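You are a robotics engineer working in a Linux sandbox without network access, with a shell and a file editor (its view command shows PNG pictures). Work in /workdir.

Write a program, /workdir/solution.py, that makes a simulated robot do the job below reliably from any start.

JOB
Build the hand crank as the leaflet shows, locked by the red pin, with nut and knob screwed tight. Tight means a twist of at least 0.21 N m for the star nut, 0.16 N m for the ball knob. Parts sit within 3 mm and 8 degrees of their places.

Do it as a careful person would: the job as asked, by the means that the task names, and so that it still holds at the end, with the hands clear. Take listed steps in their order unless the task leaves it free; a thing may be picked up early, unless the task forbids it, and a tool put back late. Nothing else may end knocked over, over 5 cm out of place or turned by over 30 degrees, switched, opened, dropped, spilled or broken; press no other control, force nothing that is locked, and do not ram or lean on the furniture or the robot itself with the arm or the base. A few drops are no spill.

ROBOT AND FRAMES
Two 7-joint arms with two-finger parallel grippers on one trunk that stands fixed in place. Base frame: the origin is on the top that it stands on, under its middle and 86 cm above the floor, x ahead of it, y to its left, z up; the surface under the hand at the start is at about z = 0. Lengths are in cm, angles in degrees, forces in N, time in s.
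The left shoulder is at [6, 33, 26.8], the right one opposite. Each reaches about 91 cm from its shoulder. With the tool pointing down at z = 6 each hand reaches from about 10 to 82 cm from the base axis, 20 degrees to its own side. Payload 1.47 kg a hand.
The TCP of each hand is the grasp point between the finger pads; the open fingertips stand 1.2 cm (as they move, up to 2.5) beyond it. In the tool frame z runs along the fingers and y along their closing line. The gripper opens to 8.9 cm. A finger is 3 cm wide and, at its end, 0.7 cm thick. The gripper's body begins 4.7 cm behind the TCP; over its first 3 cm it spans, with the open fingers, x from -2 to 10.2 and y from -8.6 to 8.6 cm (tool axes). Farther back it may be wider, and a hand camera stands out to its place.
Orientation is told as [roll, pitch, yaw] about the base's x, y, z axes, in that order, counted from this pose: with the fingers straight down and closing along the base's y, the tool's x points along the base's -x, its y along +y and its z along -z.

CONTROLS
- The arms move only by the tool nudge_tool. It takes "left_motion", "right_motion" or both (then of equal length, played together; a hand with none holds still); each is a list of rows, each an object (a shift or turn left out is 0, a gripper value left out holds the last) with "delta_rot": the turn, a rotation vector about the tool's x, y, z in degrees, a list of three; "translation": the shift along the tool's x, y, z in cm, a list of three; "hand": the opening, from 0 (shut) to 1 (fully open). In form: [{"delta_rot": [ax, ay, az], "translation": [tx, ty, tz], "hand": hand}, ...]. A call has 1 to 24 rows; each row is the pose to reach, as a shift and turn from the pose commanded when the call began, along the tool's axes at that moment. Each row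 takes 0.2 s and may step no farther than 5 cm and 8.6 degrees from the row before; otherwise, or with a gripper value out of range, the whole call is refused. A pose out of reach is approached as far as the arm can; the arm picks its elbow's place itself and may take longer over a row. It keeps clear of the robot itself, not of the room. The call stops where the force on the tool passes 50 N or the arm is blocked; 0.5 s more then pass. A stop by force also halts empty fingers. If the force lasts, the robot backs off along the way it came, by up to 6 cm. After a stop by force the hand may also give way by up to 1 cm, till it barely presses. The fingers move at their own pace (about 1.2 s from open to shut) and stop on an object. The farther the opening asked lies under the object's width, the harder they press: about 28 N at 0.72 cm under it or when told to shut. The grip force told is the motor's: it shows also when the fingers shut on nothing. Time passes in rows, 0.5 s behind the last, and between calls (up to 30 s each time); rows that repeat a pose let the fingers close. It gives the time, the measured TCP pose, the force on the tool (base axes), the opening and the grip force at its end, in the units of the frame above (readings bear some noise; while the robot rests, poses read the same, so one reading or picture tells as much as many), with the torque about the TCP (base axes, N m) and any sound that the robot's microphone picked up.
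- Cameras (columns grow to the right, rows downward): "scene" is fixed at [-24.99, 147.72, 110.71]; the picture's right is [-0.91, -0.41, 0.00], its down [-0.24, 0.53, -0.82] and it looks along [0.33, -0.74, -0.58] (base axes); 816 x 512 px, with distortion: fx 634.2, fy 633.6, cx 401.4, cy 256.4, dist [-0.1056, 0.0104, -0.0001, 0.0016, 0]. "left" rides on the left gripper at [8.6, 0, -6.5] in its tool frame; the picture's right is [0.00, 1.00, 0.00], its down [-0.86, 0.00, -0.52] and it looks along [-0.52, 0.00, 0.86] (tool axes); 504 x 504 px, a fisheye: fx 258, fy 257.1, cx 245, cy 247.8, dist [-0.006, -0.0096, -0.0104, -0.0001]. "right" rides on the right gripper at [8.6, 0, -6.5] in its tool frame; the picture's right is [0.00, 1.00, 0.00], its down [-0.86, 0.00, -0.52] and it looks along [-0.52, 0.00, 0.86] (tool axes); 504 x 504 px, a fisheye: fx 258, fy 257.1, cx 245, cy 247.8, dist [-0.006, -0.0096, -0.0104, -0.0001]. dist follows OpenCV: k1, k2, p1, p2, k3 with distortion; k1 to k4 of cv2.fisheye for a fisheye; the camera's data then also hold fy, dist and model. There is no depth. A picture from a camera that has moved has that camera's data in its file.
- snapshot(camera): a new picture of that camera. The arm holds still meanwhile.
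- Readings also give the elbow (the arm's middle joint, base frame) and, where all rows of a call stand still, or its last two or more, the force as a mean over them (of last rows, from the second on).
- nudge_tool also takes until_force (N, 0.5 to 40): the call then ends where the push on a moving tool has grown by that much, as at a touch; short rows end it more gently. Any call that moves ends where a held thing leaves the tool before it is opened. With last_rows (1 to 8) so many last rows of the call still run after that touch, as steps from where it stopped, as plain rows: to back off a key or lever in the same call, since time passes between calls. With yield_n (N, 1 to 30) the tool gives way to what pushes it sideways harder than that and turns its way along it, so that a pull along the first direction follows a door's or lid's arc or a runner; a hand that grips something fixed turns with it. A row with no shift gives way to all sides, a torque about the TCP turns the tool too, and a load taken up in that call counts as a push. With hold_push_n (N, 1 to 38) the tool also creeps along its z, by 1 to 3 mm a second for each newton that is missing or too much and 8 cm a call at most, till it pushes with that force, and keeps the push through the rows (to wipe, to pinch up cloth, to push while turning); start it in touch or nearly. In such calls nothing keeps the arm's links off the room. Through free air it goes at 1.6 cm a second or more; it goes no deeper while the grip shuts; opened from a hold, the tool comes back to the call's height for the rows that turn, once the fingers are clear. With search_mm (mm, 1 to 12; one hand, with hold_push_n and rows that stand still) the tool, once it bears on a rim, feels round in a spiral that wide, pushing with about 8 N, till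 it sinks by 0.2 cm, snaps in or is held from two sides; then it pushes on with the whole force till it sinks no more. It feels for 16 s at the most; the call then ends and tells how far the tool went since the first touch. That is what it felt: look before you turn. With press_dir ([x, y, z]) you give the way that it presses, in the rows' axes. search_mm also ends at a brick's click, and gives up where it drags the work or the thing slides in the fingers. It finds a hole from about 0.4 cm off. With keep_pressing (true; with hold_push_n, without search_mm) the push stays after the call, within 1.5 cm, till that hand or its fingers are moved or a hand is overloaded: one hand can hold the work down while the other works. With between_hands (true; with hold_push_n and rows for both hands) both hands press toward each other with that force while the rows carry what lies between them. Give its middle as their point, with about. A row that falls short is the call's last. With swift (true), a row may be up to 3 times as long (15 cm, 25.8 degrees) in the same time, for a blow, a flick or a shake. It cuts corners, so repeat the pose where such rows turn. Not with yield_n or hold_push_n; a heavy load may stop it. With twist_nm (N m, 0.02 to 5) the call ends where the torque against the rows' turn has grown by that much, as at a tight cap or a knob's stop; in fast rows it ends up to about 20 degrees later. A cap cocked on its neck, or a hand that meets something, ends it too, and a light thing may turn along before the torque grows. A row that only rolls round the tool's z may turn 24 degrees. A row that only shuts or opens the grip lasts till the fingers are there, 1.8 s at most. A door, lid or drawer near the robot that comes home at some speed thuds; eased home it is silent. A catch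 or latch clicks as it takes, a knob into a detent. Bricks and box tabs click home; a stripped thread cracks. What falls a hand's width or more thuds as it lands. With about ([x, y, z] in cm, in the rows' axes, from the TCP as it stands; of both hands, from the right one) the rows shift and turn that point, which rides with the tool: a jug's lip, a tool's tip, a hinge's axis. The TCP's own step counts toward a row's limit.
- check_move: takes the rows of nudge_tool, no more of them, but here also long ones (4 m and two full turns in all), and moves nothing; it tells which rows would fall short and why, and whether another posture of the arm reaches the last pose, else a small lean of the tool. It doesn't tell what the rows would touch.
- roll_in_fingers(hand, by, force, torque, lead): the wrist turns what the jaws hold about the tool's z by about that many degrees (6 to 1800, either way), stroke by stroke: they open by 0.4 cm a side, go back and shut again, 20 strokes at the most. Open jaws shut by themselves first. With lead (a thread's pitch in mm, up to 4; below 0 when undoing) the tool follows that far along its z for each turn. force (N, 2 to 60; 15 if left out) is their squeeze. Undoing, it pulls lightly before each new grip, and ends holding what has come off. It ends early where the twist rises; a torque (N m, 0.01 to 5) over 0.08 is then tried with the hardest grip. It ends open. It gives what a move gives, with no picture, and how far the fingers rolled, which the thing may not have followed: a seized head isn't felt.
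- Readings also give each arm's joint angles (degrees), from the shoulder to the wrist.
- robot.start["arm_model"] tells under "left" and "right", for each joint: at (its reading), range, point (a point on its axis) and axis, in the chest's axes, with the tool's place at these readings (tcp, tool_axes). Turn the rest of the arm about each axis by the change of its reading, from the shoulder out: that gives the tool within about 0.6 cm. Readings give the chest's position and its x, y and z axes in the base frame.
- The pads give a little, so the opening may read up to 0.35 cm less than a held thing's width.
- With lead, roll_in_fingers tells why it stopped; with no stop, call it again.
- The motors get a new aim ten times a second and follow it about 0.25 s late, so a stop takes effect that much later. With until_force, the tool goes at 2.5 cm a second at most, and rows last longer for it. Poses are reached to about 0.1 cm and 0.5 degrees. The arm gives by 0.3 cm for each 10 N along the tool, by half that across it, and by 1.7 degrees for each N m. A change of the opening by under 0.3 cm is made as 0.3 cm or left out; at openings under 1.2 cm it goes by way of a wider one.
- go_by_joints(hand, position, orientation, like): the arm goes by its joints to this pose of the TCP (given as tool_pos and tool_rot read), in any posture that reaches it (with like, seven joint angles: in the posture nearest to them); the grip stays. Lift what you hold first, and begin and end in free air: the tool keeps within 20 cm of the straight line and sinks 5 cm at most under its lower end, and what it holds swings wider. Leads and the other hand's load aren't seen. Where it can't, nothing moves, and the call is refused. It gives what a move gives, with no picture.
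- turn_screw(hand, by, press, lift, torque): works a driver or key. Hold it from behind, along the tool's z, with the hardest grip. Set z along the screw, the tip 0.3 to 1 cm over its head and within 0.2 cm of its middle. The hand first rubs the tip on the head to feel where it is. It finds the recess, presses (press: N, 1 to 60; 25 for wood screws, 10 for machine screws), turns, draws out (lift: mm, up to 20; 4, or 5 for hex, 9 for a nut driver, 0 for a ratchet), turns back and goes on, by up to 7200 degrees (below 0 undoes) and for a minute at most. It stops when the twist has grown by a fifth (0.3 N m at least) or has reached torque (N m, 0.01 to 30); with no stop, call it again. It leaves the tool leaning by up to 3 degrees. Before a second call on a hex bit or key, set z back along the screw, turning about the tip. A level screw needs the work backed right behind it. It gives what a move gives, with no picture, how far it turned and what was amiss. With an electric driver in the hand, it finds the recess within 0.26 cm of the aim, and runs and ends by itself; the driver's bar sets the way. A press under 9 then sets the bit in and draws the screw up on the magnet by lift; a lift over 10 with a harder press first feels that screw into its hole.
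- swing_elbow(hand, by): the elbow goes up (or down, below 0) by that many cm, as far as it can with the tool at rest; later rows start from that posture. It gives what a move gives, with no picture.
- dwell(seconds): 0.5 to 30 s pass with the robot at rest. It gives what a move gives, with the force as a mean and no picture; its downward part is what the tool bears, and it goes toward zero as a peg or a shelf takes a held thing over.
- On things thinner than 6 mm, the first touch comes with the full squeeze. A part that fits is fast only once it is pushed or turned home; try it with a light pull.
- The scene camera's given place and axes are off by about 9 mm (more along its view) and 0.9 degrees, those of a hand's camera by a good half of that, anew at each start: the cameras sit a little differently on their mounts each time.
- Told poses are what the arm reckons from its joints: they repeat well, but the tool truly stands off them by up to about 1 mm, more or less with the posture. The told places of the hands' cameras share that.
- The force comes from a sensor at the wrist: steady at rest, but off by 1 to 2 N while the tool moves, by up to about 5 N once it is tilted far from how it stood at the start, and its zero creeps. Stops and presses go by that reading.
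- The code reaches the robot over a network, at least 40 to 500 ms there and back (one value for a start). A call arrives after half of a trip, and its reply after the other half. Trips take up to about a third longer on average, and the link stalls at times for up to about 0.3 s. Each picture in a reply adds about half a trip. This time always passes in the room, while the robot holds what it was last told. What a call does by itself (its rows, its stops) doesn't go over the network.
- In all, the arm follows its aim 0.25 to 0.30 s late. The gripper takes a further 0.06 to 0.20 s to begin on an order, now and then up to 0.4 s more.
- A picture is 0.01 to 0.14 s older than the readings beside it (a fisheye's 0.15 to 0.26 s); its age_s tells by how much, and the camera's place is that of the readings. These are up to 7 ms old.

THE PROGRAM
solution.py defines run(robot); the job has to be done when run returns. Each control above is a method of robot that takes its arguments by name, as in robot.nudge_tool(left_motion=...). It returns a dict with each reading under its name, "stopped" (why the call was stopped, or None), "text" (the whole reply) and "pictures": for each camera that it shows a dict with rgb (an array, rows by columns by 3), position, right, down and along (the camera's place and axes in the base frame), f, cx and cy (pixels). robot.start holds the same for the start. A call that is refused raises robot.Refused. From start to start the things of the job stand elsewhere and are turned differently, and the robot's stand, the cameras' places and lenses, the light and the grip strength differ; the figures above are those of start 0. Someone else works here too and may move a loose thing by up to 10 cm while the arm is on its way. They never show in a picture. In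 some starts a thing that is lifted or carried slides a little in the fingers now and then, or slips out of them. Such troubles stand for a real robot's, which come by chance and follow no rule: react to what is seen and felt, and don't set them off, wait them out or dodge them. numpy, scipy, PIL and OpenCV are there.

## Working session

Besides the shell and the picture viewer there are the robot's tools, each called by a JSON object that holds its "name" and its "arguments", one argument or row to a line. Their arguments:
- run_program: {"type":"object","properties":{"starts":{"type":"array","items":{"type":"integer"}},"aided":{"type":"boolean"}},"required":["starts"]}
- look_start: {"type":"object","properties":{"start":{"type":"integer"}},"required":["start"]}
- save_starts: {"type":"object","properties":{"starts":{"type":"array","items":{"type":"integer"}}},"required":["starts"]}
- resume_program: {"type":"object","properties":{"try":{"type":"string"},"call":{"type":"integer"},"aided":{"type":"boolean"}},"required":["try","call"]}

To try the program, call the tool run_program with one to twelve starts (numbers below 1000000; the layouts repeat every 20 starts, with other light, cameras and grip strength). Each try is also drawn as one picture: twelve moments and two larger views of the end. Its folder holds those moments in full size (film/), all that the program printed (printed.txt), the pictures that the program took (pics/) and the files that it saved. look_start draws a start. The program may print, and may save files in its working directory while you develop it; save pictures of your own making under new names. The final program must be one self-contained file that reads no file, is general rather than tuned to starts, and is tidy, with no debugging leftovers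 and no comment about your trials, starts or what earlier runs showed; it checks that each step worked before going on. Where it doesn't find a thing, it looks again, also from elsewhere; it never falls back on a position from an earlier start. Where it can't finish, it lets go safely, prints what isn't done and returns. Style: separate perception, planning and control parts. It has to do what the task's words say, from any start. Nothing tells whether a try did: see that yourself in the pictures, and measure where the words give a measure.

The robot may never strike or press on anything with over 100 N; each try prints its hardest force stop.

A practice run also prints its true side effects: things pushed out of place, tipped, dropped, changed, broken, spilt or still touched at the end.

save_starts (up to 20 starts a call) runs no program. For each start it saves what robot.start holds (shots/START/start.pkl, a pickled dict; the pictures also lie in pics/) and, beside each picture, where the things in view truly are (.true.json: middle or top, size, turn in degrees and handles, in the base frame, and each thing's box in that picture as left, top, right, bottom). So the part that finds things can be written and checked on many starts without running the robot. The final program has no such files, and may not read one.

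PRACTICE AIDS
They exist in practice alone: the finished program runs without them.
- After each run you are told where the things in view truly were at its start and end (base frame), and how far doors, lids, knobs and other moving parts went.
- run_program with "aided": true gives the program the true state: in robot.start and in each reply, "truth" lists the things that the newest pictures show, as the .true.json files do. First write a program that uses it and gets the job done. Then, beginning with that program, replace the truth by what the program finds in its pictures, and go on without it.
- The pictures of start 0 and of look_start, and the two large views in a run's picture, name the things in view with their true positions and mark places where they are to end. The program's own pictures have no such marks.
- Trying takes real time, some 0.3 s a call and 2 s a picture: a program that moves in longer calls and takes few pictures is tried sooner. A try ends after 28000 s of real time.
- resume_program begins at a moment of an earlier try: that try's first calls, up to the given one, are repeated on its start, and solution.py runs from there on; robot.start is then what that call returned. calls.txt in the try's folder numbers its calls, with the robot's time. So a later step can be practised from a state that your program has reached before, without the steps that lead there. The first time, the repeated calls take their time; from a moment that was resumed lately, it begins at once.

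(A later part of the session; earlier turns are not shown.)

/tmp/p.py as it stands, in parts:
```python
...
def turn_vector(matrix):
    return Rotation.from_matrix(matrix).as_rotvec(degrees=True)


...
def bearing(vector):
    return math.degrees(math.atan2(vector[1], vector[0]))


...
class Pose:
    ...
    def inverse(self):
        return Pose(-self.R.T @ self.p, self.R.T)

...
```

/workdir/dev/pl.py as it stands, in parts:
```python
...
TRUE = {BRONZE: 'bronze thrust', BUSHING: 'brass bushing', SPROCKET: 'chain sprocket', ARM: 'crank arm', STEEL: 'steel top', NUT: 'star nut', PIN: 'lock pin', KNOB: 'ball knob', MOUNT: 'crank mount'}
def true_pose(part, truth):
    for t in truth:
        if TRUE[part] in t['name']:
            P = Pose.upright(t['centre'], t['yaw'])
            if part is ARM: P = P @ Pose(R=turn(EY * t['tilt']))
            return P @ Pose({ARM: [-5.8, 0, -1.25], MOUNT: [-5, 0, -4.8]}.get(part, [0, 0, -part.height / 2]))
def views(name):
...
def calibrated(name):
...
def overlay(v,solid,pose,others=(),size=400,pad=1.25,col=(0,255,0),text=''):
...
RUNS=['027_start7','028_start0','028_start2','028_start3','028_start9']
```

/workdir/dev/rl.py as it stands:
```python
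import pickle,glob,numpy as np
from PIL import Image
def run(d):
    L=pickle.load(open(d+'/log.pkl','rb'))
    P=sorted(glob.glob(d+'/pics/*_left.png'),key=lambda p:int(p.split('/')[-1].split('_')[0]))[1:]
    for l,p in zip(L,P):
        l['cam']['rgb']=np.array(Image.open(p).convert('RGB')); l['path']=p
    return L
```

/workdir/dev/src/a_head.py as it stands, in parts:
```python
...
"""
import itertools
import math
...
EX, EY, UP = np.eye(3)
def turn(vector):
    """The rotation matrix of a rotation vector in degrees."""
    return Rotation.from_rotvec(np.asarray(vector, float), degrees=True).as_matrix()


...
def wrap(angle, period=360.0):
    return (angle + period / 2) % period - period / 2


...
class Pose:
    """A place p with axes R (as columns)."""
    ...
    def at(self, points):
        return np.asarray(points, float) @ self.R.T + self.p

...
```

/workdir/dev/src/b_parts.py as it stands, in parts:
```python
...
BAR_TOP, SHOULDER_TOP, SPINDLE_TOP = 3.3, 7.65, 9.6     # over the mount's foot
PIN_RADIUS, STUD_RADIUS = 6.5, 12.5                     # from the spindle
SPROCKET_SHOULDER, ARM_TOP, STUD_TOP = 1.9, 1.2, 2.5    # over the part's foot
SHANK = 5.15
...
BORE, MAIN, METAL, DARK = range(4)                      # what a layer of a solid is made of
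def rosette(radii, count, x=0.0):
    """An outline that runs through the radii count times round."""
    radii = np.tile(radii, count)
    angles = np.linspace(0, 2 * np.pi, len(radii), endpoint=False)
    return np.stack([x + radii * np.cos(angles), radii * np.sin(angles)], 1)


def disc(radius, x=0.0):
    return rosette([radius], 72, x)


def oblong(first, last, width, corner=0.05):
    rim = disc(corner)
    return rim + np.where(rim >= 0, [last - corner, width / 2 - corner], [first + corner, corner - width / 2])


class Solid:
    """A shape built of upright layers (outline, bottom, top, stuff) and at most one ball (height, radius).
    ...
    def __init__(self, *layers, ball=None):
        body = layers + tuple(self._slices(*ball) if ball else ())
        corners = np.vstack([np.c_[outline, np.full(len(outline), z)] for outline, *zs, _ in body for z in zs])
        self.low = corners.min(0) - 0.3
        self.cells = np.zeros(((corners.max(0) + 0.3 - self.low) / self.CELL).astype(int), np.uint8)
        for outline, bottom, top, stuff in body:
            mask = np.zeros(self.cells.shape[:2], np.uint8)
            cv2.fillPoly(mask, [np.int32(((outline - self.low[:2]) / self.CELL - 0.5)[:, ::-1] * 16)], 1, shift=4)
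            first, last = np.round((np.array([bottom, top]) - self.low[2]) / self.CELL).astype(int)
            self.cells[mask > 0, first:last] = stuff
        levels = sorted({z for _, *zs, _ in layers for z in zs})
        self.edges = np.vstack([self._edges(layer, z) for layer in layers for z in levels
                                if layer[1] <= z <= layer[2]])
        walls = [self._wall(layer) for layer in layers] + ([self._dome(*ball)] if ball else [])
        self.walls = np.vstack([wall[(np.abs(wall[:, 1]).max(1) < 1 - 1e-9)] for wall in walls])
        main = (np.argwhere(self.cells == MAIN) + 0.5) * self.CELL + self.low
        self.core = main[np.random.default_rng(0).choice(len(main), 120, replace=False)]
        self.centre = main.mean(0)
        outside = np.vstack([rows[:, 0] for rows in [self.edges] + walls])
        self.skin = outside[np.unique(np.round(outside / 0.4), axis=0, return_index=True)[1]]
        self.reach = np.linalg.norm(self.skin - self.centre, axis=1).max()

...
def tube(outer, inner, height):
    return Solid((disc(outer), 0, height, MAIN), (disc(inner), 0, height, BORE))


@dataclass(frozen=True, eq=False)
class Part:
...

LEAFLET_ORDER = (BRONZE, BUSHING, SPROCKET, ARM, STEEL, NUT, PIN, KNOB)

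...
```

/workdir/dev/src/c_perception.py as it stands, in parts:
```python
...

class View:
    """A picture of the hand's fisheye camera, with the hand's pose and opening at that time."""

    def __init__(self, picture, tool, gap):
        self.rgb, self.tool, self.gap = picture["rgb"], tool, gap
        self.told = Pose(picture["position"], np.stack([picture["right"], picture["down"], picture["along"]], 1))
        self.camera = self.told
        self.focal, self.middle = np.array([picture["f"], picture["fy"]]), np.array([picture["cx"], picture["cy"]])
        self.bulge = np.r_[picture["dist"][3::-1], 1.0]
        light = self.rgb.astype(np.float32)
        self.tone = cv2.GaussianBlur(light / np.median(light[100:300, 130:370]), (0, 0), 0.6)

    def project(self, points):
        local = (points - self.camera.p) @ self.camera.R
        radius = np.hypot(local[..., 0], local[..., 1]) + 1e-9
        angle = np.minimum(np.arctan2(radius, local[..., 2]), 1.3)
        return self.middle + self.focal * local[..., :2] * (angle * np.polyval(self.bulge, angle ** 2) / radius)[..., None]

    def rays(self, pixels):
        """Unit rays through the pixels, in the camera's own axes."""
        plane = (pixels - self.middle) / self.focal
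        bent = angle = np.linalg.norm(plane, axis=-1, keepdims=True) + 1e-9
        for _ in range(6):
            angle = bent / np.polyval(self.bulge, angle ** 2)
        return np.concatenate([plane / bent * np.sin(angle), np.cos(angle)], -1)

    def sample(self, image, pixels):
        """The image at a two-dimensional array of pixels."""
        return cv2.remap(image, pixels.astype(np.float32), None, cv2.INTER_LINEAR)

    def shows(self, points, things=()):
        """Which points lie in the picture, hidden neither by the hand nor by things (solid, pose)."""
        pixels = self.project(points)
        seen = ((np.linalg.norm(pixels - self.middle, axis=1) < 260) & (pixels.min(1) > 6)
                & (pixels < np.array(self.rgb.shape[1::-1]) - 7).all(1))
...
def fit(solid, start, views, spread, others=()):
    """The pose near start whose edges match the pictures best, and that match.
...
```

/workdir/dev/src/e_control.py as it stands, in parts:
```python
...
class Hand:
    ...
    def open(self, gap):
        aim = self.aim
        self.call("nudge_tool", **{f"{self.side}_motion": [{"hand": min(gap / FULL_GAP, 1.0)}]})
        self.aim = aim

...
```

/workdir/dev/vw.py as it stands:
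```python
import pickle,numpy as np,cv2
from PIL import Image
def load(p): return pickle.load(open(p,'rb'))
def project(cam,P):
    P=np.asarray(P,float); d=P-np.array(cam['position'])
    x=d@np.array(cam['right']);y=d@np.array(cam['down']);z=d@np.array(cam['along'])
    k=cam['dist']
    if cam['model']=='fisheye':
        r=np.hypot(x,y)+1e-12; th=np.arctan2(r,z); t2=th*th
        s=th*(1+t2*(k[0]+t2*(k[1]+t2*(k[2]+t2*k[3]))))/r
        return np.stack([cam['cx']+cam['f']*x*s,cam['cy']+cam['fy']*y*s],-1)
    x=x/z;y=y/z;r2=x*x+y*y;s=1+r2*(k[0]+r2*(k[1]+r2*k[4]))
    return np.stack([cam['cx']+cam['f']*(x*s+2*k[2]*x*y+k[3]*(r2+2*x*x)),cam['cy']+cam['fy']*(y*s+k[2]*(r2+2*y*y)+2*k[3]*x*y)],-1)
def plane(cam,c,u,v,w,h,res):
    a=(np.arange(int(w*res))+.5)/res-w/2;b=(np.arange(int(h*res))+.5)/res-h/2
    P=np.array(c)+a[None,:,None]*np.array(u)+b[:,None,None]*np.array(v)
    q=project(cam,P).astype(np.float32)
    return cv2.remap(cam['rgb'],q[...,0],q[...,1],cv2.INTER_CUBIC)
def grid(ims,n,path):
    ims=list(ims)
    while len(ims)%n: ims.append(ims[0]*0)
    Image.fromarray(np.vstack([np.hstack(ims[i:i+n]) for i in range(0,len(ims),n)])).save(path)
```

{"name": "run_program", "arguments": {
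  "starts": [7],
  "aided": true
}}

```text
start 7: the program ran to its end; ended at 19 s after 159 calls; force stops 0; side effects: none; picture: runs/029_start7/film.png
truly, at the start (base frame, cm): bronze thrust washer middle [21.8, 38.0, 4.3], turned -90.0 degrees; brass bushing middle [25.3, 45.5, 5.2], turned -90.0 degrees; chain sprocket middle [33.3, 39.0, 5.1], turned -90.0 degrees; crank arm middle [36.8, 2.2, 4.5], turned -90.0 degrees; steel top washer middle [20.8, 30.0, 4.2], turned -90.0 degrees; lock pin middle [26.3, -3.5, 6.9], turned -90.0 degrees; star nut middle [21.3, 12.0, 4.1], turned -90.0 degrees; ball knob middle [23.3, 4.0, 5.3], turned -90.0 degrees; wing nut middle [53.4, 32.0, 38.1], turned 102.0 degrees; paint can lid middle [53.0, 60.0, 9.8], turned -90.0 degrees; bottom right sixteen-drawer parts cabinet drawer middle [56.3, 30.5, 38.9], slid to 0.0 (shut 0.0, open 12.5); crank leaflet middle [53.0, 18.0, 13.0], turned -90.0 degrees; blue paint can middle [53.0, 60.0, 4.9], turned -90.0 degrees; crank mount middle [31.3, 21.0, 8.1], turned -90.0 degrees; plywood sample middle [25.0, 61.0, 0.6], turned 90.0 degrees; crank parts board middle [29.3, 21.0, 4.3], turned -90.0 degrees
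truly, at the end (base frame, cm): bronze thrust washer middle [21.8, 38.0, 4.3], turned -90.0 degrees; brass bushing middle [25.3, 45.5, 5.2], turned -90.0 degrees; chain sprocket middle [33.3, 39.0, 5.1], turned -90.0 degrees; crank arm middle [36.8, 2.2, 4.5], turned -90.0 degrees; steel top washer middle [20.8, 30.0, 4.2], turned -90.0 degrees; lock pin middle [26.3, -3.5, 6.9], turned -90.0 degrees; star nut middle [21.3, 12.0, 4.1], turned -90.0 degrees; ball knob middle [23.3, 4.0, 5.3], turned -90.0 degrees; crank mount middle [31.3, 21.0, 8.1], turned -90.0 degrees; crank parts board middle [29.3, 21.0, 4.3], turned -90.0 degrees; crank leaflet middle [53.0, 18.0, 13.0], turned -90.0 degrees; nail middle [51.0, -25.0, 8.1], slid to 0.0 (shut 0.0, open 3.6); bottom right sixteen-drawer parts cabinet drawer middle [56.3, 30.5, 38.9], slid to 0.0 (shut 0.0, open 12.5); burred steel strip middle [36.0, -25.0, 0.3], turned 86.0 degrees; block with a started nail middle [51.0, -25.0, 3.2], turned 83.0 degrees; corded drill middle [34.1, -50.1, 3.1], turned 180.0 degrees
truly, parts that move: bottom right sixteen-drawer parts cabinet drawer slides from 0 (shut) to 125 (open) mm: 0 at the start, 0 to 0 on the way, 0 at the end; nail slides from 0 (shut) to 36 (open) mm: 0 at the start, 0 to 0 on the way, 0 at the end
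], 'yaw': -90.0, 'tilt': 0, 'foot_top_z': [3.3, 5.8]}, {'name': 'steel top washer', 'centre': [20.8, 30.0, 4.2], 'size': [3.0, 3.0, 0.3], 'yaw': -90.0, 'tilt': 0, 'foot_top_z': [4.1, 4.4]}, {'name': 'lock pin', 'centre': [26.3, -3.5, 6.9], 'size': [1.8, 1.8, 6.8], 'yaw': -90.0, 'tilt': 0, 'foot_top_z': [3.5, 10.3]}, {'name': 'star nut', 'centre': [21.3, 12.0, 4.1], 'size': [3.1, 3.1, 1.6], 'yaw': -90.0, 'tilt': 0, 'foot_top_z': [3.3, 4.9]}, {'name': 'ball knob', 'centre': [23.3, 4.0, 5.3], 'size': [3.8, 3.8, 4.2], 'yaw': -90.0, 'tilt': 0, 'foot_top_z': [3.3, 7.4]}, {'name': 'crank mount', 'centre': [31.3, 21.0, 8.1], 'size': [17.0, 7.0, 9.7], 'yaw': -90.0, 'tilt': 0, 'foot_top_z': [3.3, 12.9]}, {'name': 'crank parts board', 'centre': [29.3, 21.0, 4.3], 'size': [60.0, 27.0, 8.6], 'yaw': -90.0, 'tilt': 0, 'foot_top_z': [0.0, 8.7]}, {'name': 'crank leaflet', 'centre': [53.0, 18.0, 13.0], 'size': [42.0, 20.2, 26.0], 'yaw': -90.0, 'tilt': 0, 'foot_top_z': [0.0, 26.0]}, {'name': 'wing nut', 'centre': [53.4, 32.0, 38.1], 'size': [3.8, 1.2, 1.9], 'yaw': 102.0, 'tilt': 0, 'foot_top_z': [37.2, 39.1]}, {'name': 'nail', 'centre': [51.0, -25.0, 8.1], 'moves': 'slides', 'axis': [0.0, 0.0, -1.0], 'now': 0.0, 'shut_open': [0.0, 3.6]}, {'name': 'bottom right sixteen-drawer parts cabinet drawer', 'centre': [56.3, 30.5, 38.9], 'handles': [[48.0, 30.5, 40.4]], 'moves': 'slides', 'axis': [-1.0, 0.0, 0.0], 'now': 0.0, 'shut_open': [0.0, 12.5]}, {'name': 'burred steel strip', 'centre': [36.0, -25.0, 0.3], 'size': [20.0, 2.5, 0.5], 'yaw': 86.0, 'tilt': 0, 'foot_top_z': [0.0, 0.5]}, {'name': 'block with a started nail', 'centre': [51.0, -25.0, 3.2], 'size': [20.0, 8.9, 6.4], 'yaw': 83.0, 'tilt': 0, 'foot_top_z': [0.0, 6.4]}]}
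11 ['xxx.', 'xxxx', 'xxxx'] ['xxx']
13 ['xx..', 'xxxx', 'xxxx'] ['xx.']
15 ['x...', 'x...', 'xxxx'] ['x..']
16 ['x...', 'x...', 'x...'] ['...']
17 ['....', '....', '....'] ['...']
18 ['....', '....', '....'] ['...']
19 ['....', '....', '....'] ['...']
[30, 42, 5] [(-315, '..x'), (-270, 'x..'), (-225, 'x..'), (-180, 'xx.'), (-135, 'xx.'), (-90, '...'), (-45, '...'), (0, '..x')]
[30, 8, 5] [(-315, 'xxx'), (-270, 'xx.'), (-225, 'x..'), (-180, '...'), (-135, '...'), (-90, '...'), (-45, '...'), (0, 'xxx')]
left hand would fall short: row 4, 5, 6, 7 (row 4: joint 2, 4 at its end (1 is at the shoulder); short by 0.4 cm and 2.0 degrees; no clear posture reaches the last pose from here; it does with the tool turned by [-4.0, -11.0, -10.0] degrees about the base axes)
```

```bash
cd /workdir; head -2 runs/029_start7/printed.txt | cut -c1-420
```

```text
{'stopped': None, 'text': 'every row is in reach', 'every row is in reach': '', 'truth': [{'name': 'bronze thrust washer', 'centre': [21.8, 38.0, 4.3], 'size': [3.4, 3.4, 0.4], 'yaw': -90.0, 'tilt': 0, 'foot_top_z': [4.1, 4.5]}, {'name': 'brass bushing', 'centre': [25.3, 45.5, 5.2], 'size': [1.8, 1.8, 3.8], 'yaw': -90.0, 'tilt': 0, 'foot_top_z': [3.3, 7.1]}, {'name': 'chain sprocket', 'centre': [33.3, 39.0, 5.1], 'si
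{'stopped': None, 'text': "left hand would fall short: row 3 (row 3: the arm would meet the robot's body; short by 7.9 cm and 0.0 degrees; no clear posture reaches the last pose from here; it does with the tool turned by [0.0, 15.0, 0.0] degrees about the base axes)", 'left hand would fall short': "row 3 (row 3: the arm would meet the robot's body; short by 7.9 cm and 0.0 degrees; no clear posture reaches the last po
```

```bash
cd /workdir/dev; python - <<'E'
s=open('src/b_parts.py').read()
a=s.index("@dataclass(frozen=True, eq=False)"); b=s.index("LEAFLET_ORDER")
s=s[:a]+'''def peg(radius, top):
    """The stepped peg on which a washer lies."""
    return Solid((disc(0.95), -0.8, 0, MAIN), (disc(radius), 0, top, MAIN))


@dataclass(frozen=True, eq=False)
class Part:
    name: str
    solid: Solid
    colour: str
    spot: tuple             # x, z and radius of its biggest patch of that colour
    width: float = 0.0      # between the fingers
    grip: float = 0.0       # height at which it is gripped
    depth: float = 0.0      # how far the fingertips reach past that
    period: float = 0.0     # it looks and grips the same after this turn; 0 if it is round
    fallen: tuple = ()      # (roll, pitch) at which it may lie after a fall
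    stand: Solid = None     # what holds it on the board at first, in its own frame
    raised: float = 0.0     # how far that holds it over the board
    twist: float = 0.0      # torque that it is screwed to


MOUNT = Part(
    "mount",
    Solid((oblong(-3.5, 13.5, 7.0, 0.6), 0, 0.8, METAL), (oblong(-3.0, 13.0, 2.5), 0.8, BAR_TOP, DARK),
          (disc(0.6), BAR_TOP, SHOULDER_TOP, METAL), (disc(0.4), SHOULDER_TOP, SPINDLE_TOP, METAL),
          (disc(0.85, PIN_RADIUS), BAR_TOP - 0.3, BAR_TOP, MAIN), (disc(0.35, PIN_RADIUS), 1.2, BAR_TOP, BORE)),
    "red", (PIN_RADIUS, BAR_TOP, 0.85), period=360.0,
    stand=Solid((oblong(-4.6, 14.6, 9.2), 0, 0.6, MAIN), (oblong(-3.7, 13.7, 7.4), 0, 0.6, BORE)))
BRONZE = Part("bronze washer", tube(1.7, 0.63, 0.4), "bronze", (0, 0.3, 1.7),
              width=3.4, grip=0.2, depth=0.4, stand=peg(0.5, 0.4), raised=0.8)
BUSHING = Part("brass bushing", tube(0.9, 0.6, 3.8), "brass", (0, 1.9, 1.2),
               width=1.8, grip=2.7, depth=0.7, fallen=((0, 90),))
SPROCKET = Part(
    "sprocket",
    Solid((disc(1.8), 0, SPROCKET_SHOULDER, MAIN),
          (rosette([2.05, 2.06, 2.08, 2.13, 2.2, 2.35] + [2.72] * 9 + [2.35, 2.2, 2.13, 2.08, 2.06], 12),
           0.85, 1.15, MAIN),
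          (oblong(-1.2, 1.2, 2.4, 0.1), SPROCKET_SHOULDER, 3.7, MAIN), (disc(0.9), 0, 3.7, BORE)),
    "grey", (0, 1.5, 2.3), width=2.4, grip=2.8, depth=0.7, period=90.0, fallen=((0, 47), (0, 120), (0, 180)))
ARM = Part(
    "crank arm",
    Solid((oblong(0, STUD_RADIUS, 1.9), 0, ARM_TOP, MAIN), (disc(2.2), 0, 1.8, MAIN),
          (disc(1.3, STUD_RADIUS), 0, ARM_TOP, MAIN), (disc(0.4, STUD_RADIUS), ARM_TOP, STUD_TOP, METAL),
          (oblong(-1.23, 1.23, 2.46), 0, 1.8, BORE), (disc(0.325, PIN_RADIUS), 0, ARM_TOP, BORE)),
    "blue", (0, 0.9, 2.2), width=4.4, grip=0.9, depth=0.75, period=360.0, fallen=((90, 4), (-90, 4), (180, -3)))
STEEL = Part("steel washer", tube(1.5, 0.625, 0.3), "grey", (0, 0.2, 1.5),
             width=3.0, grip=0.15, depth=0.27, stand=peg(0.5, 0.4), raised=0.8)
NUT = Part(
    "star nut",
    Solid((disc(0.9), 0, 0.6, MAIN), (rosette([1.7, 1.66, 1.5, 1.38, 1.33, 1.38, 1.5, 1.66], 6), 0.6, 1.6, MAIN),
          (disc(0.42), 0, 1.6, BORE)),
    "orange", (0, 1.1, 1.5), width=3.12, grip=1.1, depth=0.7, period=60.0,
    fallen=((0, 42), (0, 90), (0, 180)), twist=0.34)
PIN = Part("red pin", Solid((disc(0.3), 0, SHANK, METAL), (disc(0.9), SHANK, 6.75, MAIN)), "red", (0, 6.0, 0.95),
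           width=1.8, grip=6.0, depth=0.6, fallen=((0, 85), (0, 180)),
           stand=Solid((oblong(-1.1, 1.1, 2.2), -0.2, 4.3, MAIN), (disc(0.4), 0, 4.3, BORE)), raised=0.2)
KNOB = Part("ball knob", Solid((disc(1.0), 0, 1.0, MAIN), (disc(0.42), 0, 0.4, BORE), ball=(2.3, 1.9)),
            "black", (0, 2.3, 1.9), width=3.8, grip=2.3, depth=1.3, fallen=((0, 64), (0, 110)), twist=0.27)

'''+s[b:]
s=s.replace('''        main = (np.argwhere(self.cells == MAIN) + 0.5) * self.CELL + self.low
        self.core = main[np.random.default_rng(0).choice(len(main), 120, replace=False)]
        self.centre = main.mean(0)
''','''        self.cores = {stuff: (np.random.default_rng(0).choice(np.argwhere(self.cells == stuff), 60) + 0.5)
                      * self.CELL + self.low for stuff in {layer[3] for layer in layers} - {BORE}}
        self.centre = (np.argwhere(self.cells == MAIN).mean(0) + 0.5) * self.CELL + self.low
''')
open('src/b_parts.py','w').write(s)

s=open('src/c_perception.py').read()
s=s.replace('''class View:''','''# Each colour is a stroke in the plane of log(red / green) and log(blue / green), counted from the
# colour of the wood: its two ends, its width, and the range of its log brightness.
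COLOURS = {
    "blue": ((-0.62, 0.76), (-0.33, 0.55), 0.16, (-2.0, 1.0)),
    "grey": ((-0.26, 0.29), (-0.15, 0.17), 0.08, (-0.8, 2.0)),
    "black": ((-0.22, 0.28), (-0.08, 0.05), 0.12, (-4.0, -0.45)),
    "red": ((0.35, 0.2), (0.9, 0.05), 0.16, (-2.0, 1.0)),
    "orange": ((0.28, -0.03), (0.55, -0.75), 0.1, (-2.0, 1.0)),
    "bronze": ((0.15, -0.19), (0.28, -0.42), 0.07, (-0.8, 1.0)),
    "brass": ((0.01, -0.33), (0.15, -1.0), 0.11, (-2.0, 1.5)),
}


class View:''',1)
s=s.replace('''(0, 0), 0.6)

    def project''','''(0, 0), 0.6)
        logs = np.log(cv2.GaussianBlur(light, (0, 0), 1.0) + 4)
        logs -= np.median(logs[60:280, 130:370].reshape(-1, 3), 0)
        self.hue, self.brightness = logs[..., ::2] - logs[..., 1:2], logs.mean(-1)
        self.likenesses = {}

    def likeness(self, colour):
        """How much each pixel looks like the colour, from 0 to 1."""
        if colour not in self.likenesses:
            first, last, width, (darkest, brightest) = COLOURS[colour]
            stroke, hue = np.subtract(last, first), self.hue - first
            off = np.linalg.norm(hue - np.clip(hue @ stroke / (stroke @ stroke), 0, 1)[..., None] * stroke, axis=-1)
            lit = np.clip(np.minimum(self.brightness - darkest, brightest - self.brightness) / 0.3 + 0.5, 0, 1)
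            self.likenesses[colour] = np.float32(np.clip(2 - off / width / 0.75, 0, 1) * lit)
        return self.likenesses[colour]

    @functools.cached_property
    def unhidden(self):
        """1 in the pixels that show the room, 0 in those that show the hand or nothing."""
        pixels = np.stack(np.meshgrid(*(np.arange(2, size, 4) for size in self.rgb.shape[1::-1])), -1)
        seen = self.shows(self.camera.at(self.rays(pixels.reshape(-1, 2)) * 30)).reshape(pixels.shape[:2])
        return cv2.resize(cv2.erode(np.float32(seen), np.ones((3, 3))), self.rgb.shape[1::-1])

    def project''')
s=s.replace('''        """The image at a two-dimensional array of pixels."""
        return cv2.remap(image, pixels.astype(np.float32), None, cv2.INTER_LINEAR)
''','''        """The image at an array of pixels."""
        rows = pixels.reshape(-1, pixels.shape[-2], 2).astype(np.float32)
        return cv2.remap(image, rows, None, cv2.INTER_LINEAR).reshape(pixels.shape[:-1] + image.shape[2:])
''')
s+='''

def colour_match(part, poses, views, stuffs=(MAIN,)):
    """For each pose, the share of the part that has the right colour in the pictures."""
    shares = []
    for stuff in stuffs:
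        colour = {MAIN: part.colour, METAL: "grey", DARK: "black"}[stuff]
        points = np.array([pose.at(part.solid.cores[stuff]) for pose in poses])
        right = seen = 0.0
        for view in views:
            pixels = view.project(points)
            unhidden = view.sample(view.unhidden, pixels)
            right, seen = right + (view.sample(view.likeness(colour), pixels) * unhidden).sum(1), seen + unhidden.sum(1)
        shares.append(right / (seen + 5))
    return np.mean(shares, 0)


def colour_spots(part, views, low, high, count):
    """The places in a box at which several views show a patch of the part's colour and size."""
    grid = np.stack(np.meshgrid(*(np.arange(a, b, 0.5) for a, b in zip(low, high)), indexing="ij"), -1)
    votes = voters = 0.0
    for view in views:
        pixels, ranges = view.project(grid), np.linalg.norm(grid - view.camera.p, axis=-1)
        likeness, sizes = view.likeness(part.colour) * view.unhidden, view.focal[0] * part.spot[2] / ranges
        weight, patch = view.sample(view.unhidden, pixels) * np.minimum(30 / ranges, 1) ** 2, 0.0
        for size in 4 * 1.5 ** np.arange(7):
            share = np.maximum(1 - np.abs(np.log(sizes / size)) / math.log(1.5), 0)
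            if share.any():
                inner, outer = (cv2.GaussianBlur(likeness, (0, 0), size * scale) for scale in (0.6, 1.4))
                patch = patch + share * view.sample(inner - outer, pixels)
        votes, voters = votes + weight * patch, voters + weight
    merit, spots = votes / (voters + 1.0), []
    while len(spots) < count and merit.max() > 0.04:
        spots.append(grid.reshape(-1, 3)[merit.argmax()])
        merit[np.linalg.norm((grid - spots[-1]) * [1, 1, 0.4], axis=-1) < 2.0] = 0
    return spots


def attitudes(part, fallen):
    """The turns at which the part may stand, or lie after a fall."""
    if not fallen:
        return [turn(UP * yaw) for yaw in np.arange(0, part.period or 1, 10)]
    spins = np.arange(0, part.period, 15) if 0 < part.period < 360 else [0]
    return [turn(UP * yaw) @ turn(EY * pitch) @ turn(EX * roll) @ turn(UP * spin)
            for roll, pitch in part.fallen for yaw in np.arange(0, 360, 15) for spin in spins]


def judge(part, pose, edges, views, board):
    """How sure it is that the part lies so: by its edges, its colour and the board under it."""
    sunk = board - pose.at(part.solid.skin)[:, 2].min()
    return edges * min(colour_match(part, [pose], views)[0] / 0.6, 1) * (0.7 if 0.25 < sunk < 1.5 else 1)


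def find(part, views, low, high, board, others=(), fallen=False):
    """The part's likeliest pose within a box, and how sure that is."""
    best, turns = (None, 0.0), attitudes(part, fallen)
    spot = np.array([part.spot[0], 0, part.spot[1]])
    for place in colour_spots(part, views, low, high, 4):
        near = sorted((view for view in views if view.shows(place[None])[0]),
                      key=lambda view: np.linalg.norm(view.camera.p - place))[:4]
        if len(near) < 2:
            continue
        poses = [Pose(place - axes @ spot, axes) for axes in turns]
        ranking = np.argsort(-colour_match(part, poses, near, list(part.solid.cores)))
        for index in ranking[:20 if fallen else 3]:
            lean = 10.0 if fallen else 5.0 * (part is not MOUNT)
            pose, _ = fit(part.solid, poses[index], near, [0.4, 0.4, 0.4, lean, lean, 8.0 * bool(part.period)], others)
            pose, edges = fit(part.solid, pose, near, [0.2, 0.2, 0.2, lean, lean, 4.0 * bool(part.period)],
                              [*others, *standing(part, pose, board)])
            best = max(best, (pose, judge(part, pose, edges, near, board)), key=lambda found: found[1])
    return best


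def standing(part, pose, board):
    """The part's stand as a list of (solid, pose), if it is posed as on that."""
    on_stand = part.raised and pose.tilt < 8 and abs(pose.p[2] - board - part.raised) < 0.35
    return [(part.stand, pose)] if on_stand else []
'''
open('src/c_perception.py','w').write(s)
s=open('src/a_head.py').read()
s=s.replace("import itertools","import functools\nimport itertools")
open('src/a_head.py','w').write(s)
s=open('pl.py').read()
s=s.replace("-part.height / 2","-H[part] / 2").replace("def true_pose","H={BRONZE:.4,BUSHING:3.8,SPROCKET:3.7,ARM:0,STEEL:.3,NUT:1.6,PIN:6.8,KNOB:4.1,MOUNT:0}\ndef true_pose")
open('pl.py','w').write(s)
E
cat > t4.py <<'E'
from pl import *
for r in RUNS:
    V=calibrated(r); S=V[:8]; out=[]; t=time.time()
    for p in [MOUNT,*LEAFLET_ORDER]:
        T=[x for x in (true_pose(p,v.truth) for v in S) if x is not None][0]
        z=3.3+p.spot[1]+p.raised
        P,q=find(p,S,[10,-20,z-1],[55,70,z+1.1],3.3)
        out.append('%s %.2f %s %s'%(p.name[:8],q,None if P is None else (P.p-T.p).round(2),None if P is None else (round(P.tilt,1),round(wrap(P.yaw-T.yaw,p.period),1) if p.period else 0)))
        if P is not None and p is PIN: im=[overlay(v,p.stand,Pose(P.p,T.R),[(p.solid,P)],300) for v in (S[2],S[3],S[4],S[5])]
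    print(r,round(time.time()-t,1)); print('\n'.join(out))
grid(im,4,'../v/a.png')
E
python t4.py
```

```text
027_start7 15.1
mount 0.87 [ 0.02 -0.06  0.01] (0.0, -0.0)
bronze w 0.95 [-0.01 -0.03 -0.04] (3.6, 0)
brass bu 0.45 [ 0.02 -0.03 -0.02] (0.2, 0)
sprocket 0.80 [ 0.02 -0.03  0.05] (0.3, -0.0)
crank ar 0.22 [ 0.76 -6.6  -1.28] (7.3, -163.6)
steel wa 0.98 [-0.01 -0.05  0.06] (2.9, 0)
star nut 0.75 [-0.03 -0.09 -0.05] (1.8, 0.3)
red pin 0.89 [ 0.29 -0.    0.04] (2.7, 0)
ball kno 0.99 [ 0.03 -0.04 -0.08] (2.2, 0)
028_start0 13.8
mount 0.82 [-0.13 -0.02  0.03] (0.0, 0.0)
bronze w 0.94 [-0.15 -0.03 -0.05] (1.3, 0)
brass bu 0.63 [-0.18  0.11 -0.14] (2.2, 0)
sprocket 0.80 [-0.15 -0.01  0.04] (0.4, -0.0)
crank ar 0.43 [-0.06 -0.05 -0.09] (2.4, 35.5)
steel wa 0.98 [-0.13 -0.03  0.09] (3.5, 0)
star nut 0.81 [-0.28 -0.07 -0.1 ] (5.9, 0.4)
red pin 0.96 [-0.2  -0.24 -0.15] (1.6, 0)
ball kno 0.70 [ 0.01  0.03 -0.16] (4.5, 0)
028_start2 14.2
mount 0.86 [0.03 0.16 0.02] (0.0, 0.1)
bronze w 0.95 [-0.    0.11  0.03] (4.5, 0)
brass bu 0.59 [-0.09  0.23 -0.09] (2.2, 0)
sprocket 0.86 [-0.01  0.19  0.09] (0.8, 0.1)
crank ar 0.22 [  0.46 -11.1   -1.61] (4.5, 163.6)
steel wa 0.99 [0.02 0.13 0.05] (5.4, 0)
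star nut 0.83 [ 0.03  0.14 -0.12] (1.6, 0.2)
red pin 0.97 [ 0.09  0.11 -0.13] (0.2, 0)
ball kno 0.70 [ 0.27 -0.23 -0.12] (10.7, 0)
028_start3 13.5
mount 0.82 [0.05 0.09 0.02] (0.0, 0.0)
bronze w 0.97 [ 0.03  0.07 -0.05] (5.0, 0)
brass bu 0.42 [ 0.08  0.06 -0.08] (0.8, 0)
sprocket 0.82 [0.02 0.08 0.04] (0.3, 0.2)
crank ar 0.32 [ 0.11  0.05 -0.1 ] (2.8, 58.4)
steel wa 0.99 [0.02 0.07 0.01] (2.4, 0)
star nut 0.80 [-0.01  0.06 -0.1 ] (1.5, -0.2)
red pin 0.89 [ 0.33  0.22 -0.04] (3.1, 0)
ball kno 0.70 [ 0.05  0.02 -0.23] (1.7, 0)
028_start9 14.5
mount 0.86 [ 0.06 -0.04  0.01] (0.0, -0.0)
bronze w 0.92 [ 0.06 -0.03 -0.01] (2.4, 0)
brass bu 0.48 [ 0.06 -0.04  0.  ] (0.4, 0)
sprocket 0.78 [ 0.07 -0.05  0.12] (0.4, 0.0)
crank ar 0.15 [ -0.03 -11.51  -0.58] (6.7, 136.0)
steel wa 0.99 [ 0.05 -0.04  0.06] (4.6, 0)
star nut 0.74 [-0.01 -0.07 -0.12] (1.0, 0.4)
red pin 0.90 [ 0.2  -0.12 -0.04] (1.8, 0)
ball kno 1.00 [ 0.11 -0.12 -0.15] (3.3, 0)
```

View /workdir/v/a.png

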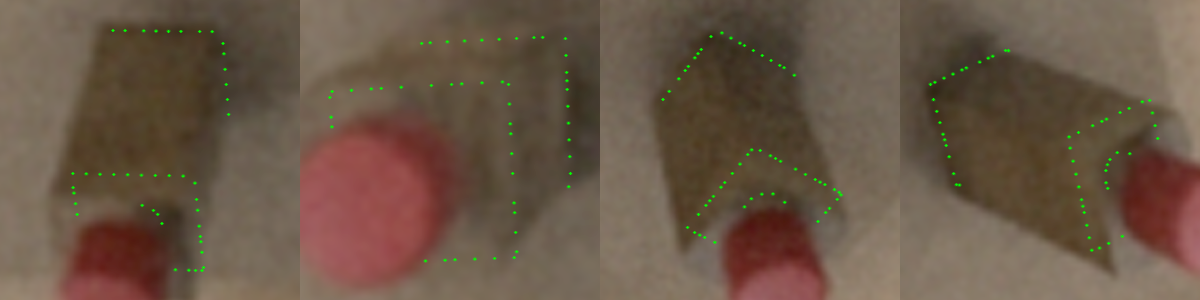

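```bash
cd /workdir/dev; python - <<'E'
s=open('src/b_parts.py').read()
s=s.replace("-0.2, 4.3, MAIN), (disc(0.4), 0, 4.3, BORE)","-0.2, 4.8, MAIN), (disc(0.4), 0, 4.8, BORE)")
s=s.replace("ball=(2.3, 1.9)","ball=(2.2, 1.9)").replace('(0, 2.3, 1.9), width=3.8, grip=2.3, depth=1.3','(0, 2.2, 1.9), width=3.8, grip=2.2, depth=1.2')
s=s.replace("        self.centre = (np","        self.bulk = {stuff: math.sqrt((self.cells == stuff).sum()) for stuff in self.cores}\n        self.centre = (np")
open('src/b_parts.py','w').write(s)
s=open('src/c_perception.py').read()
s=s.replace("return np.mean(shares, 0)","return np.average(shares, 0, [part.solid.bulk[stuff] for stuff in stuffs])")
s=s.replace("[0] / 0.6, 1) * (0.7 if 0.25 < sunk","[0] / 0.45, 1) * (0.7 if 0.2 < sunk")
s=s.replace('''"brass": ((0.01, -0.33), (0.15, -1.0), 0.11''','''"brass": ((0.01, -0.29), (0.15, -1.1), 0.12''')
open('src/c_perception.py','w').write(s)
E
cat > t5.py <<'E'
from pl import *
rg=np.random.default_rng(1); ims=[]
for p in LEAFLET_ORDER:
  print(p.name)
  for r in RUNS:
    V=calibrated(r); T={v.tag:v for v in V}
    if p.name+' above' not in T: continue
    o,a,b=T[p.name+' over'],T[p.name+' lifted'],T[p.name+' above']
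    P=true_pose(p,o.truth); P0,q0=fit(p.solid,P,[o],[.3,.3,0,0,0,3*bool(p.period)],standing(p,P,3.3))
    A=true_pose(p,a.truth); A=Pose(P0.p+UP*(A.p[2]-P.p[2]),P0.R); hold=a.tool.inverse()@A
    hold=Pose(hold.p,hold.R@turn(UP*(0 if p.period else bearing(hold.R.T@EY)-90)))
    sp=[.3,.3,.3,5,5,3*bool(p.period)]
    res=[]
    for v in (a,b):
        Q,q=fit(p.solid,v.tool@hold,[v],sp); h=v.tool.inverse()@Q
        g=[0,0,p.grip]; bad=0
        for k in range(6):
            d=Pose(rg.normal(size=3)*[.25,0,.25],turn(EY*rg.normal()*4)); c=hold.at(g)
            h1=Pose(c+d.p+d.R@(hold.p-c),d.R@hold.R)
            Q1,q1=fit(p.solid,v.tool@h1,[v],sp); bad+=np.linalg.norm(Q1.p-Q.p)>.12
        res.append('%s %s q%.2f c%.2f bad%d'%((h.at(g)-hold.at(g)).round(2),turn_vector(h.R@hold.R.T).round(0),q,colour_match(p,[Q],[v])[0],bad))
        if r=='028_start3': ims.append(overlay(v,p.solid,Q,size=330,text=v.tag))
    print('   q0 %.2f'%q0,' | '.join(res))
grid(ims,6,'../v/a.png')
E
python t5.py
```

```text
bronze washer
   q0 0.76 [-0.09  0.02  0.03] [ 0.  0. -0.] q0.79 c0.42 bad0 | [-0.18 -0.01  0.08] [ 0. -0. -0.] q0.82 c0.77 bad2
   q0 0.84 [-0.17 -0.    0.03] [-1. -1. -0.] q0.84 c0.83 bad1 | [-0.2  -0.03  0.02] [-0. -1. -0.] q0.71 c0.79 bad1
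   q0 0.78 [-0.18  0.04  0.07] [-0. -1. -0.] q0.83 c0.80 bad0 | [-0.21  0.04  0.09] [-1. -1.  0.] q0.78 c0.73 bad2
   q0 0.85 [-0.13 -0.    0.18] [-0. -1.  0.] q0.77 c0.82 bad1 | [-0.09  0.01  0.09] [ 0.  1. -0.] q0.64 c0.73 bad2
   q0 0.72 [-0.12 -0.01  0.07] [ 0. -1. -0.] q0.85 c0.72 bad1 | [-0.08 -0.07 -0.06] [-0.  1.  0.] q0.73 c0.78 bad2
brass bushing
   q0 0.73 [-0.19 -0.01  0.09] [ 1.  1. -0.] q0.69 c0.76 bad0 | [-0.15 -0.    0.09] [ 1.  1. -0.] q0.66 c0.76 bad1
   q0 0.75 [-0.18  0.03  0.1 ] [-0.  1.  0.] q0.65 c0.82 bad0 | [-0.06 -0.02  0.07] [-1. -0. -0.] q0.51 c0.81 bad0
   q0 0.80 [-0.17  0.18  0.03] [1. 1. 0.] q0.74 c0.75 bad1 | [-0.21  0.19  0.03] [1. 1. 0.] q0.72 c0.75 bad0
   q0 0.69 [-0.12  0.    0.03] [-0.  0. -0.] q0.58 c0.72 bad0 | [-0.12  0.02  0.08] [ 0.  0. -0.] q0.61 c0.78 bad0
   q0 0.74 [-0.13 -0.02  0.03] [-0.  0.  0.] q0.72 c0.74 bad0 | [-0.16 -0.06  0.02] [-0.  0.  0.] q0.69 c0.76 bad0
sprocket
   q0 0.86 [ 0.11 -0.04 -0.11] [-0.  0.  0.] q0.73 c0.78 bad1 | [ 0.15 -0.06 -0.1 ] [0. 1. 1.] q0.70 c0.75 bad0
   q0 0.84 [ 0.12 -0.02 -0.08] [0. 1. 0.] q0.69 c0.76 bad0 | [ 0.14 -0.03 -0.1 ] [0. 1. 0.] q0.68 c0.78 bad0
   q0 0.90 [ 0.13  0.04 -0.12] [-0.  0.  0.] q0.73 c0.71 bad2 | [ 0.11  0.   -0.11] [0. 0. 1.] q0.73 c0.61 bad0
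   q0 0.89 [ 0.02  0.05 -0.12] [-0.  1. -1.] q0.70 c0.73 bad2 | [ 0.03  0.03 -0.12] [ 0.  1. -0.] q0.72 c0.73 bad0
   q0 0.87 [ 0.12 -0.02 -0.13] [-0.  1. -0.] q0.68 c0.74 bad0 | [ 0.1  -0.01 -0.16] [ 0.  1. -0.] q0.71 c0.73 bad1
crank arm
   q0 0.89 [-0.12 -0.02  0.2 ] [-0. -1.  0.] q0.87 c0.87 bad0 | [-0.17 -0.02  0.22] [ 0. -1.  0.] q0.86 c0.88 bad0
   q0 0.81 [-0.21 -0.03  0.32] [-2. -1. -0.] q0.88 c0.87 bad1 | [-0.26 -0.02  0.31] [-1. -0. -0.] q0.86 c0.90 bad1
   q0 0.79 [-0.31 -0.01  0.17] [ 0. -1. -0.] q0.86 c0.85 bad0 | [-0.28 -0.03  0.17] [ 0. -1. -0.] q0.85 c0.84 bad1
   q0 0.83 [-0.04 -0.02  0.12] [ 0. -1. -0.] q0.85 c0.87 bad0 | [-0.03  0.01  0.07] [-0. -1. -0.] q0.86 c0.90 bad0
steel washer
   q0 0.95 [-0.1   0.05  0.1 ] [1. 1. 0.] q0.86 c0.90 bad1 | [-0.01  0.02  0.05] [-1. -1. -0.] q0.78 c0.89 bad3
   q0 0.96 [-0.13  0.1   0.13] [ 1.  1. -0.] q0.84 c0.88 bad1 | [-0.14  0.05  0.12] [-1. -1.  0.] q0.79 c0.88 bad2
   q0 0.96 [-0.05  0.    0.04] [0. 1. 0.] q0.84 c0.87 bad1 | [-0.03  0.03  0.09] [-1. -1.  0.] q0.76 c0.88 bad3
   q0 0.85 [-0.03  0.14 -0.06] [-1.  1.  0.] q0.68 c0.84 bad2 | [-0.11  0.04 -0.03] [-0.  1.  0.] q0.81 c0.85 bad3
star nut
   q0 0.95 [-0.03 -0.04  0.01] [0. 0. 0.] q0.92 c0.61 bad0 | [-0.02 -0.02  0.03] [ 0.  0. -0.] q0.78 c0.67 bad0
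   q0 0.97 [-0.06  0.02 -0.07] [-0.  0. -0.] q0.89 c0.64 bad1 | [-0.03 -0.01 -0.08] [0. 1. 0.] q0.75 c0.67 bad1
   q0 0.97 [-0.13 -0.12 -0.04] [ 1. -0. -0.] q0.93 c0.67 bad0 | [-0.12 -0.16 -0.05] [ 1.  0. -1.] q0.79 c0.66 bad0
   q0 0.98 [ 0.04 -0.02 -0.04] [-0.  1.  0.] q0.90 c0.64 bad1 | [ 0.01 -0.03 -0.03] [0. 0. 0.] q0.73 c0.66 bad0
red pin
   q0 0.90 [-0.22 -0.04  0.2 ] [-0.  0. -0.] q0.76 c0.83 bad5 | [-0.25 -0.06  0.18] [-0.  0. -0.] q0.72 c0.79 bad4
   q0 0.89 [-0.25 -0.04  0.15] [-0.  0.  0.] q0.82 c0.78 bad4 | [-0.24 -0.04  0.14] [-0.  0.  0.] q0.76 c0.80 bad6
   q0 0.89 [-0.12  0.03  0.17] [ 0.  5. -0.] q0.76 c0.77 bad5 | [-0.15  0.02  0.19] [ 0.  5. -0.] q0.71 c0.73 bad3
   q0 0.87 [-0.13  0.    0.21] [ 0.  0. -0.] q0.77 c0.69 bad4 | [-0.11 -0.02  0.18] [ 0. -0. -0.] q0.70 c0.79 bad3
ball knob
   q0 0.97 [ 0.07  0.08 -0.06] [-0.  7.  0.] q0.91 c0.91 bad1 | [ 0.04  0.04 -0.05] [-0.  7.  0.] q0.93 c0.88 bad1
   q0 1.00 [ 0.1  -0.02 -0.01] [0. 7. 0.] q0.95 c0.87 bad1 | [ 0.05 -0.04 -0.01] [1. 7. 0.] q0.96 c0.89 bad2
   q0 0.96 [ 0.11  0.07 -0.07] [ 0.  6. -0.] q0.93 c0.84 bad0 | [ 0.1   0.09 -0.07] [ 1.  6. -0.] q0.89 c0.90 bad0
   q0 0.99 [ 0.14  0.   -0.12] [ 0.  6. -0.] q0.90 c0.84 bad2 | [ 0.11 -0.02 -0.13] [ 0.  7. -0.] q0.88 c0.87 bad0
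```

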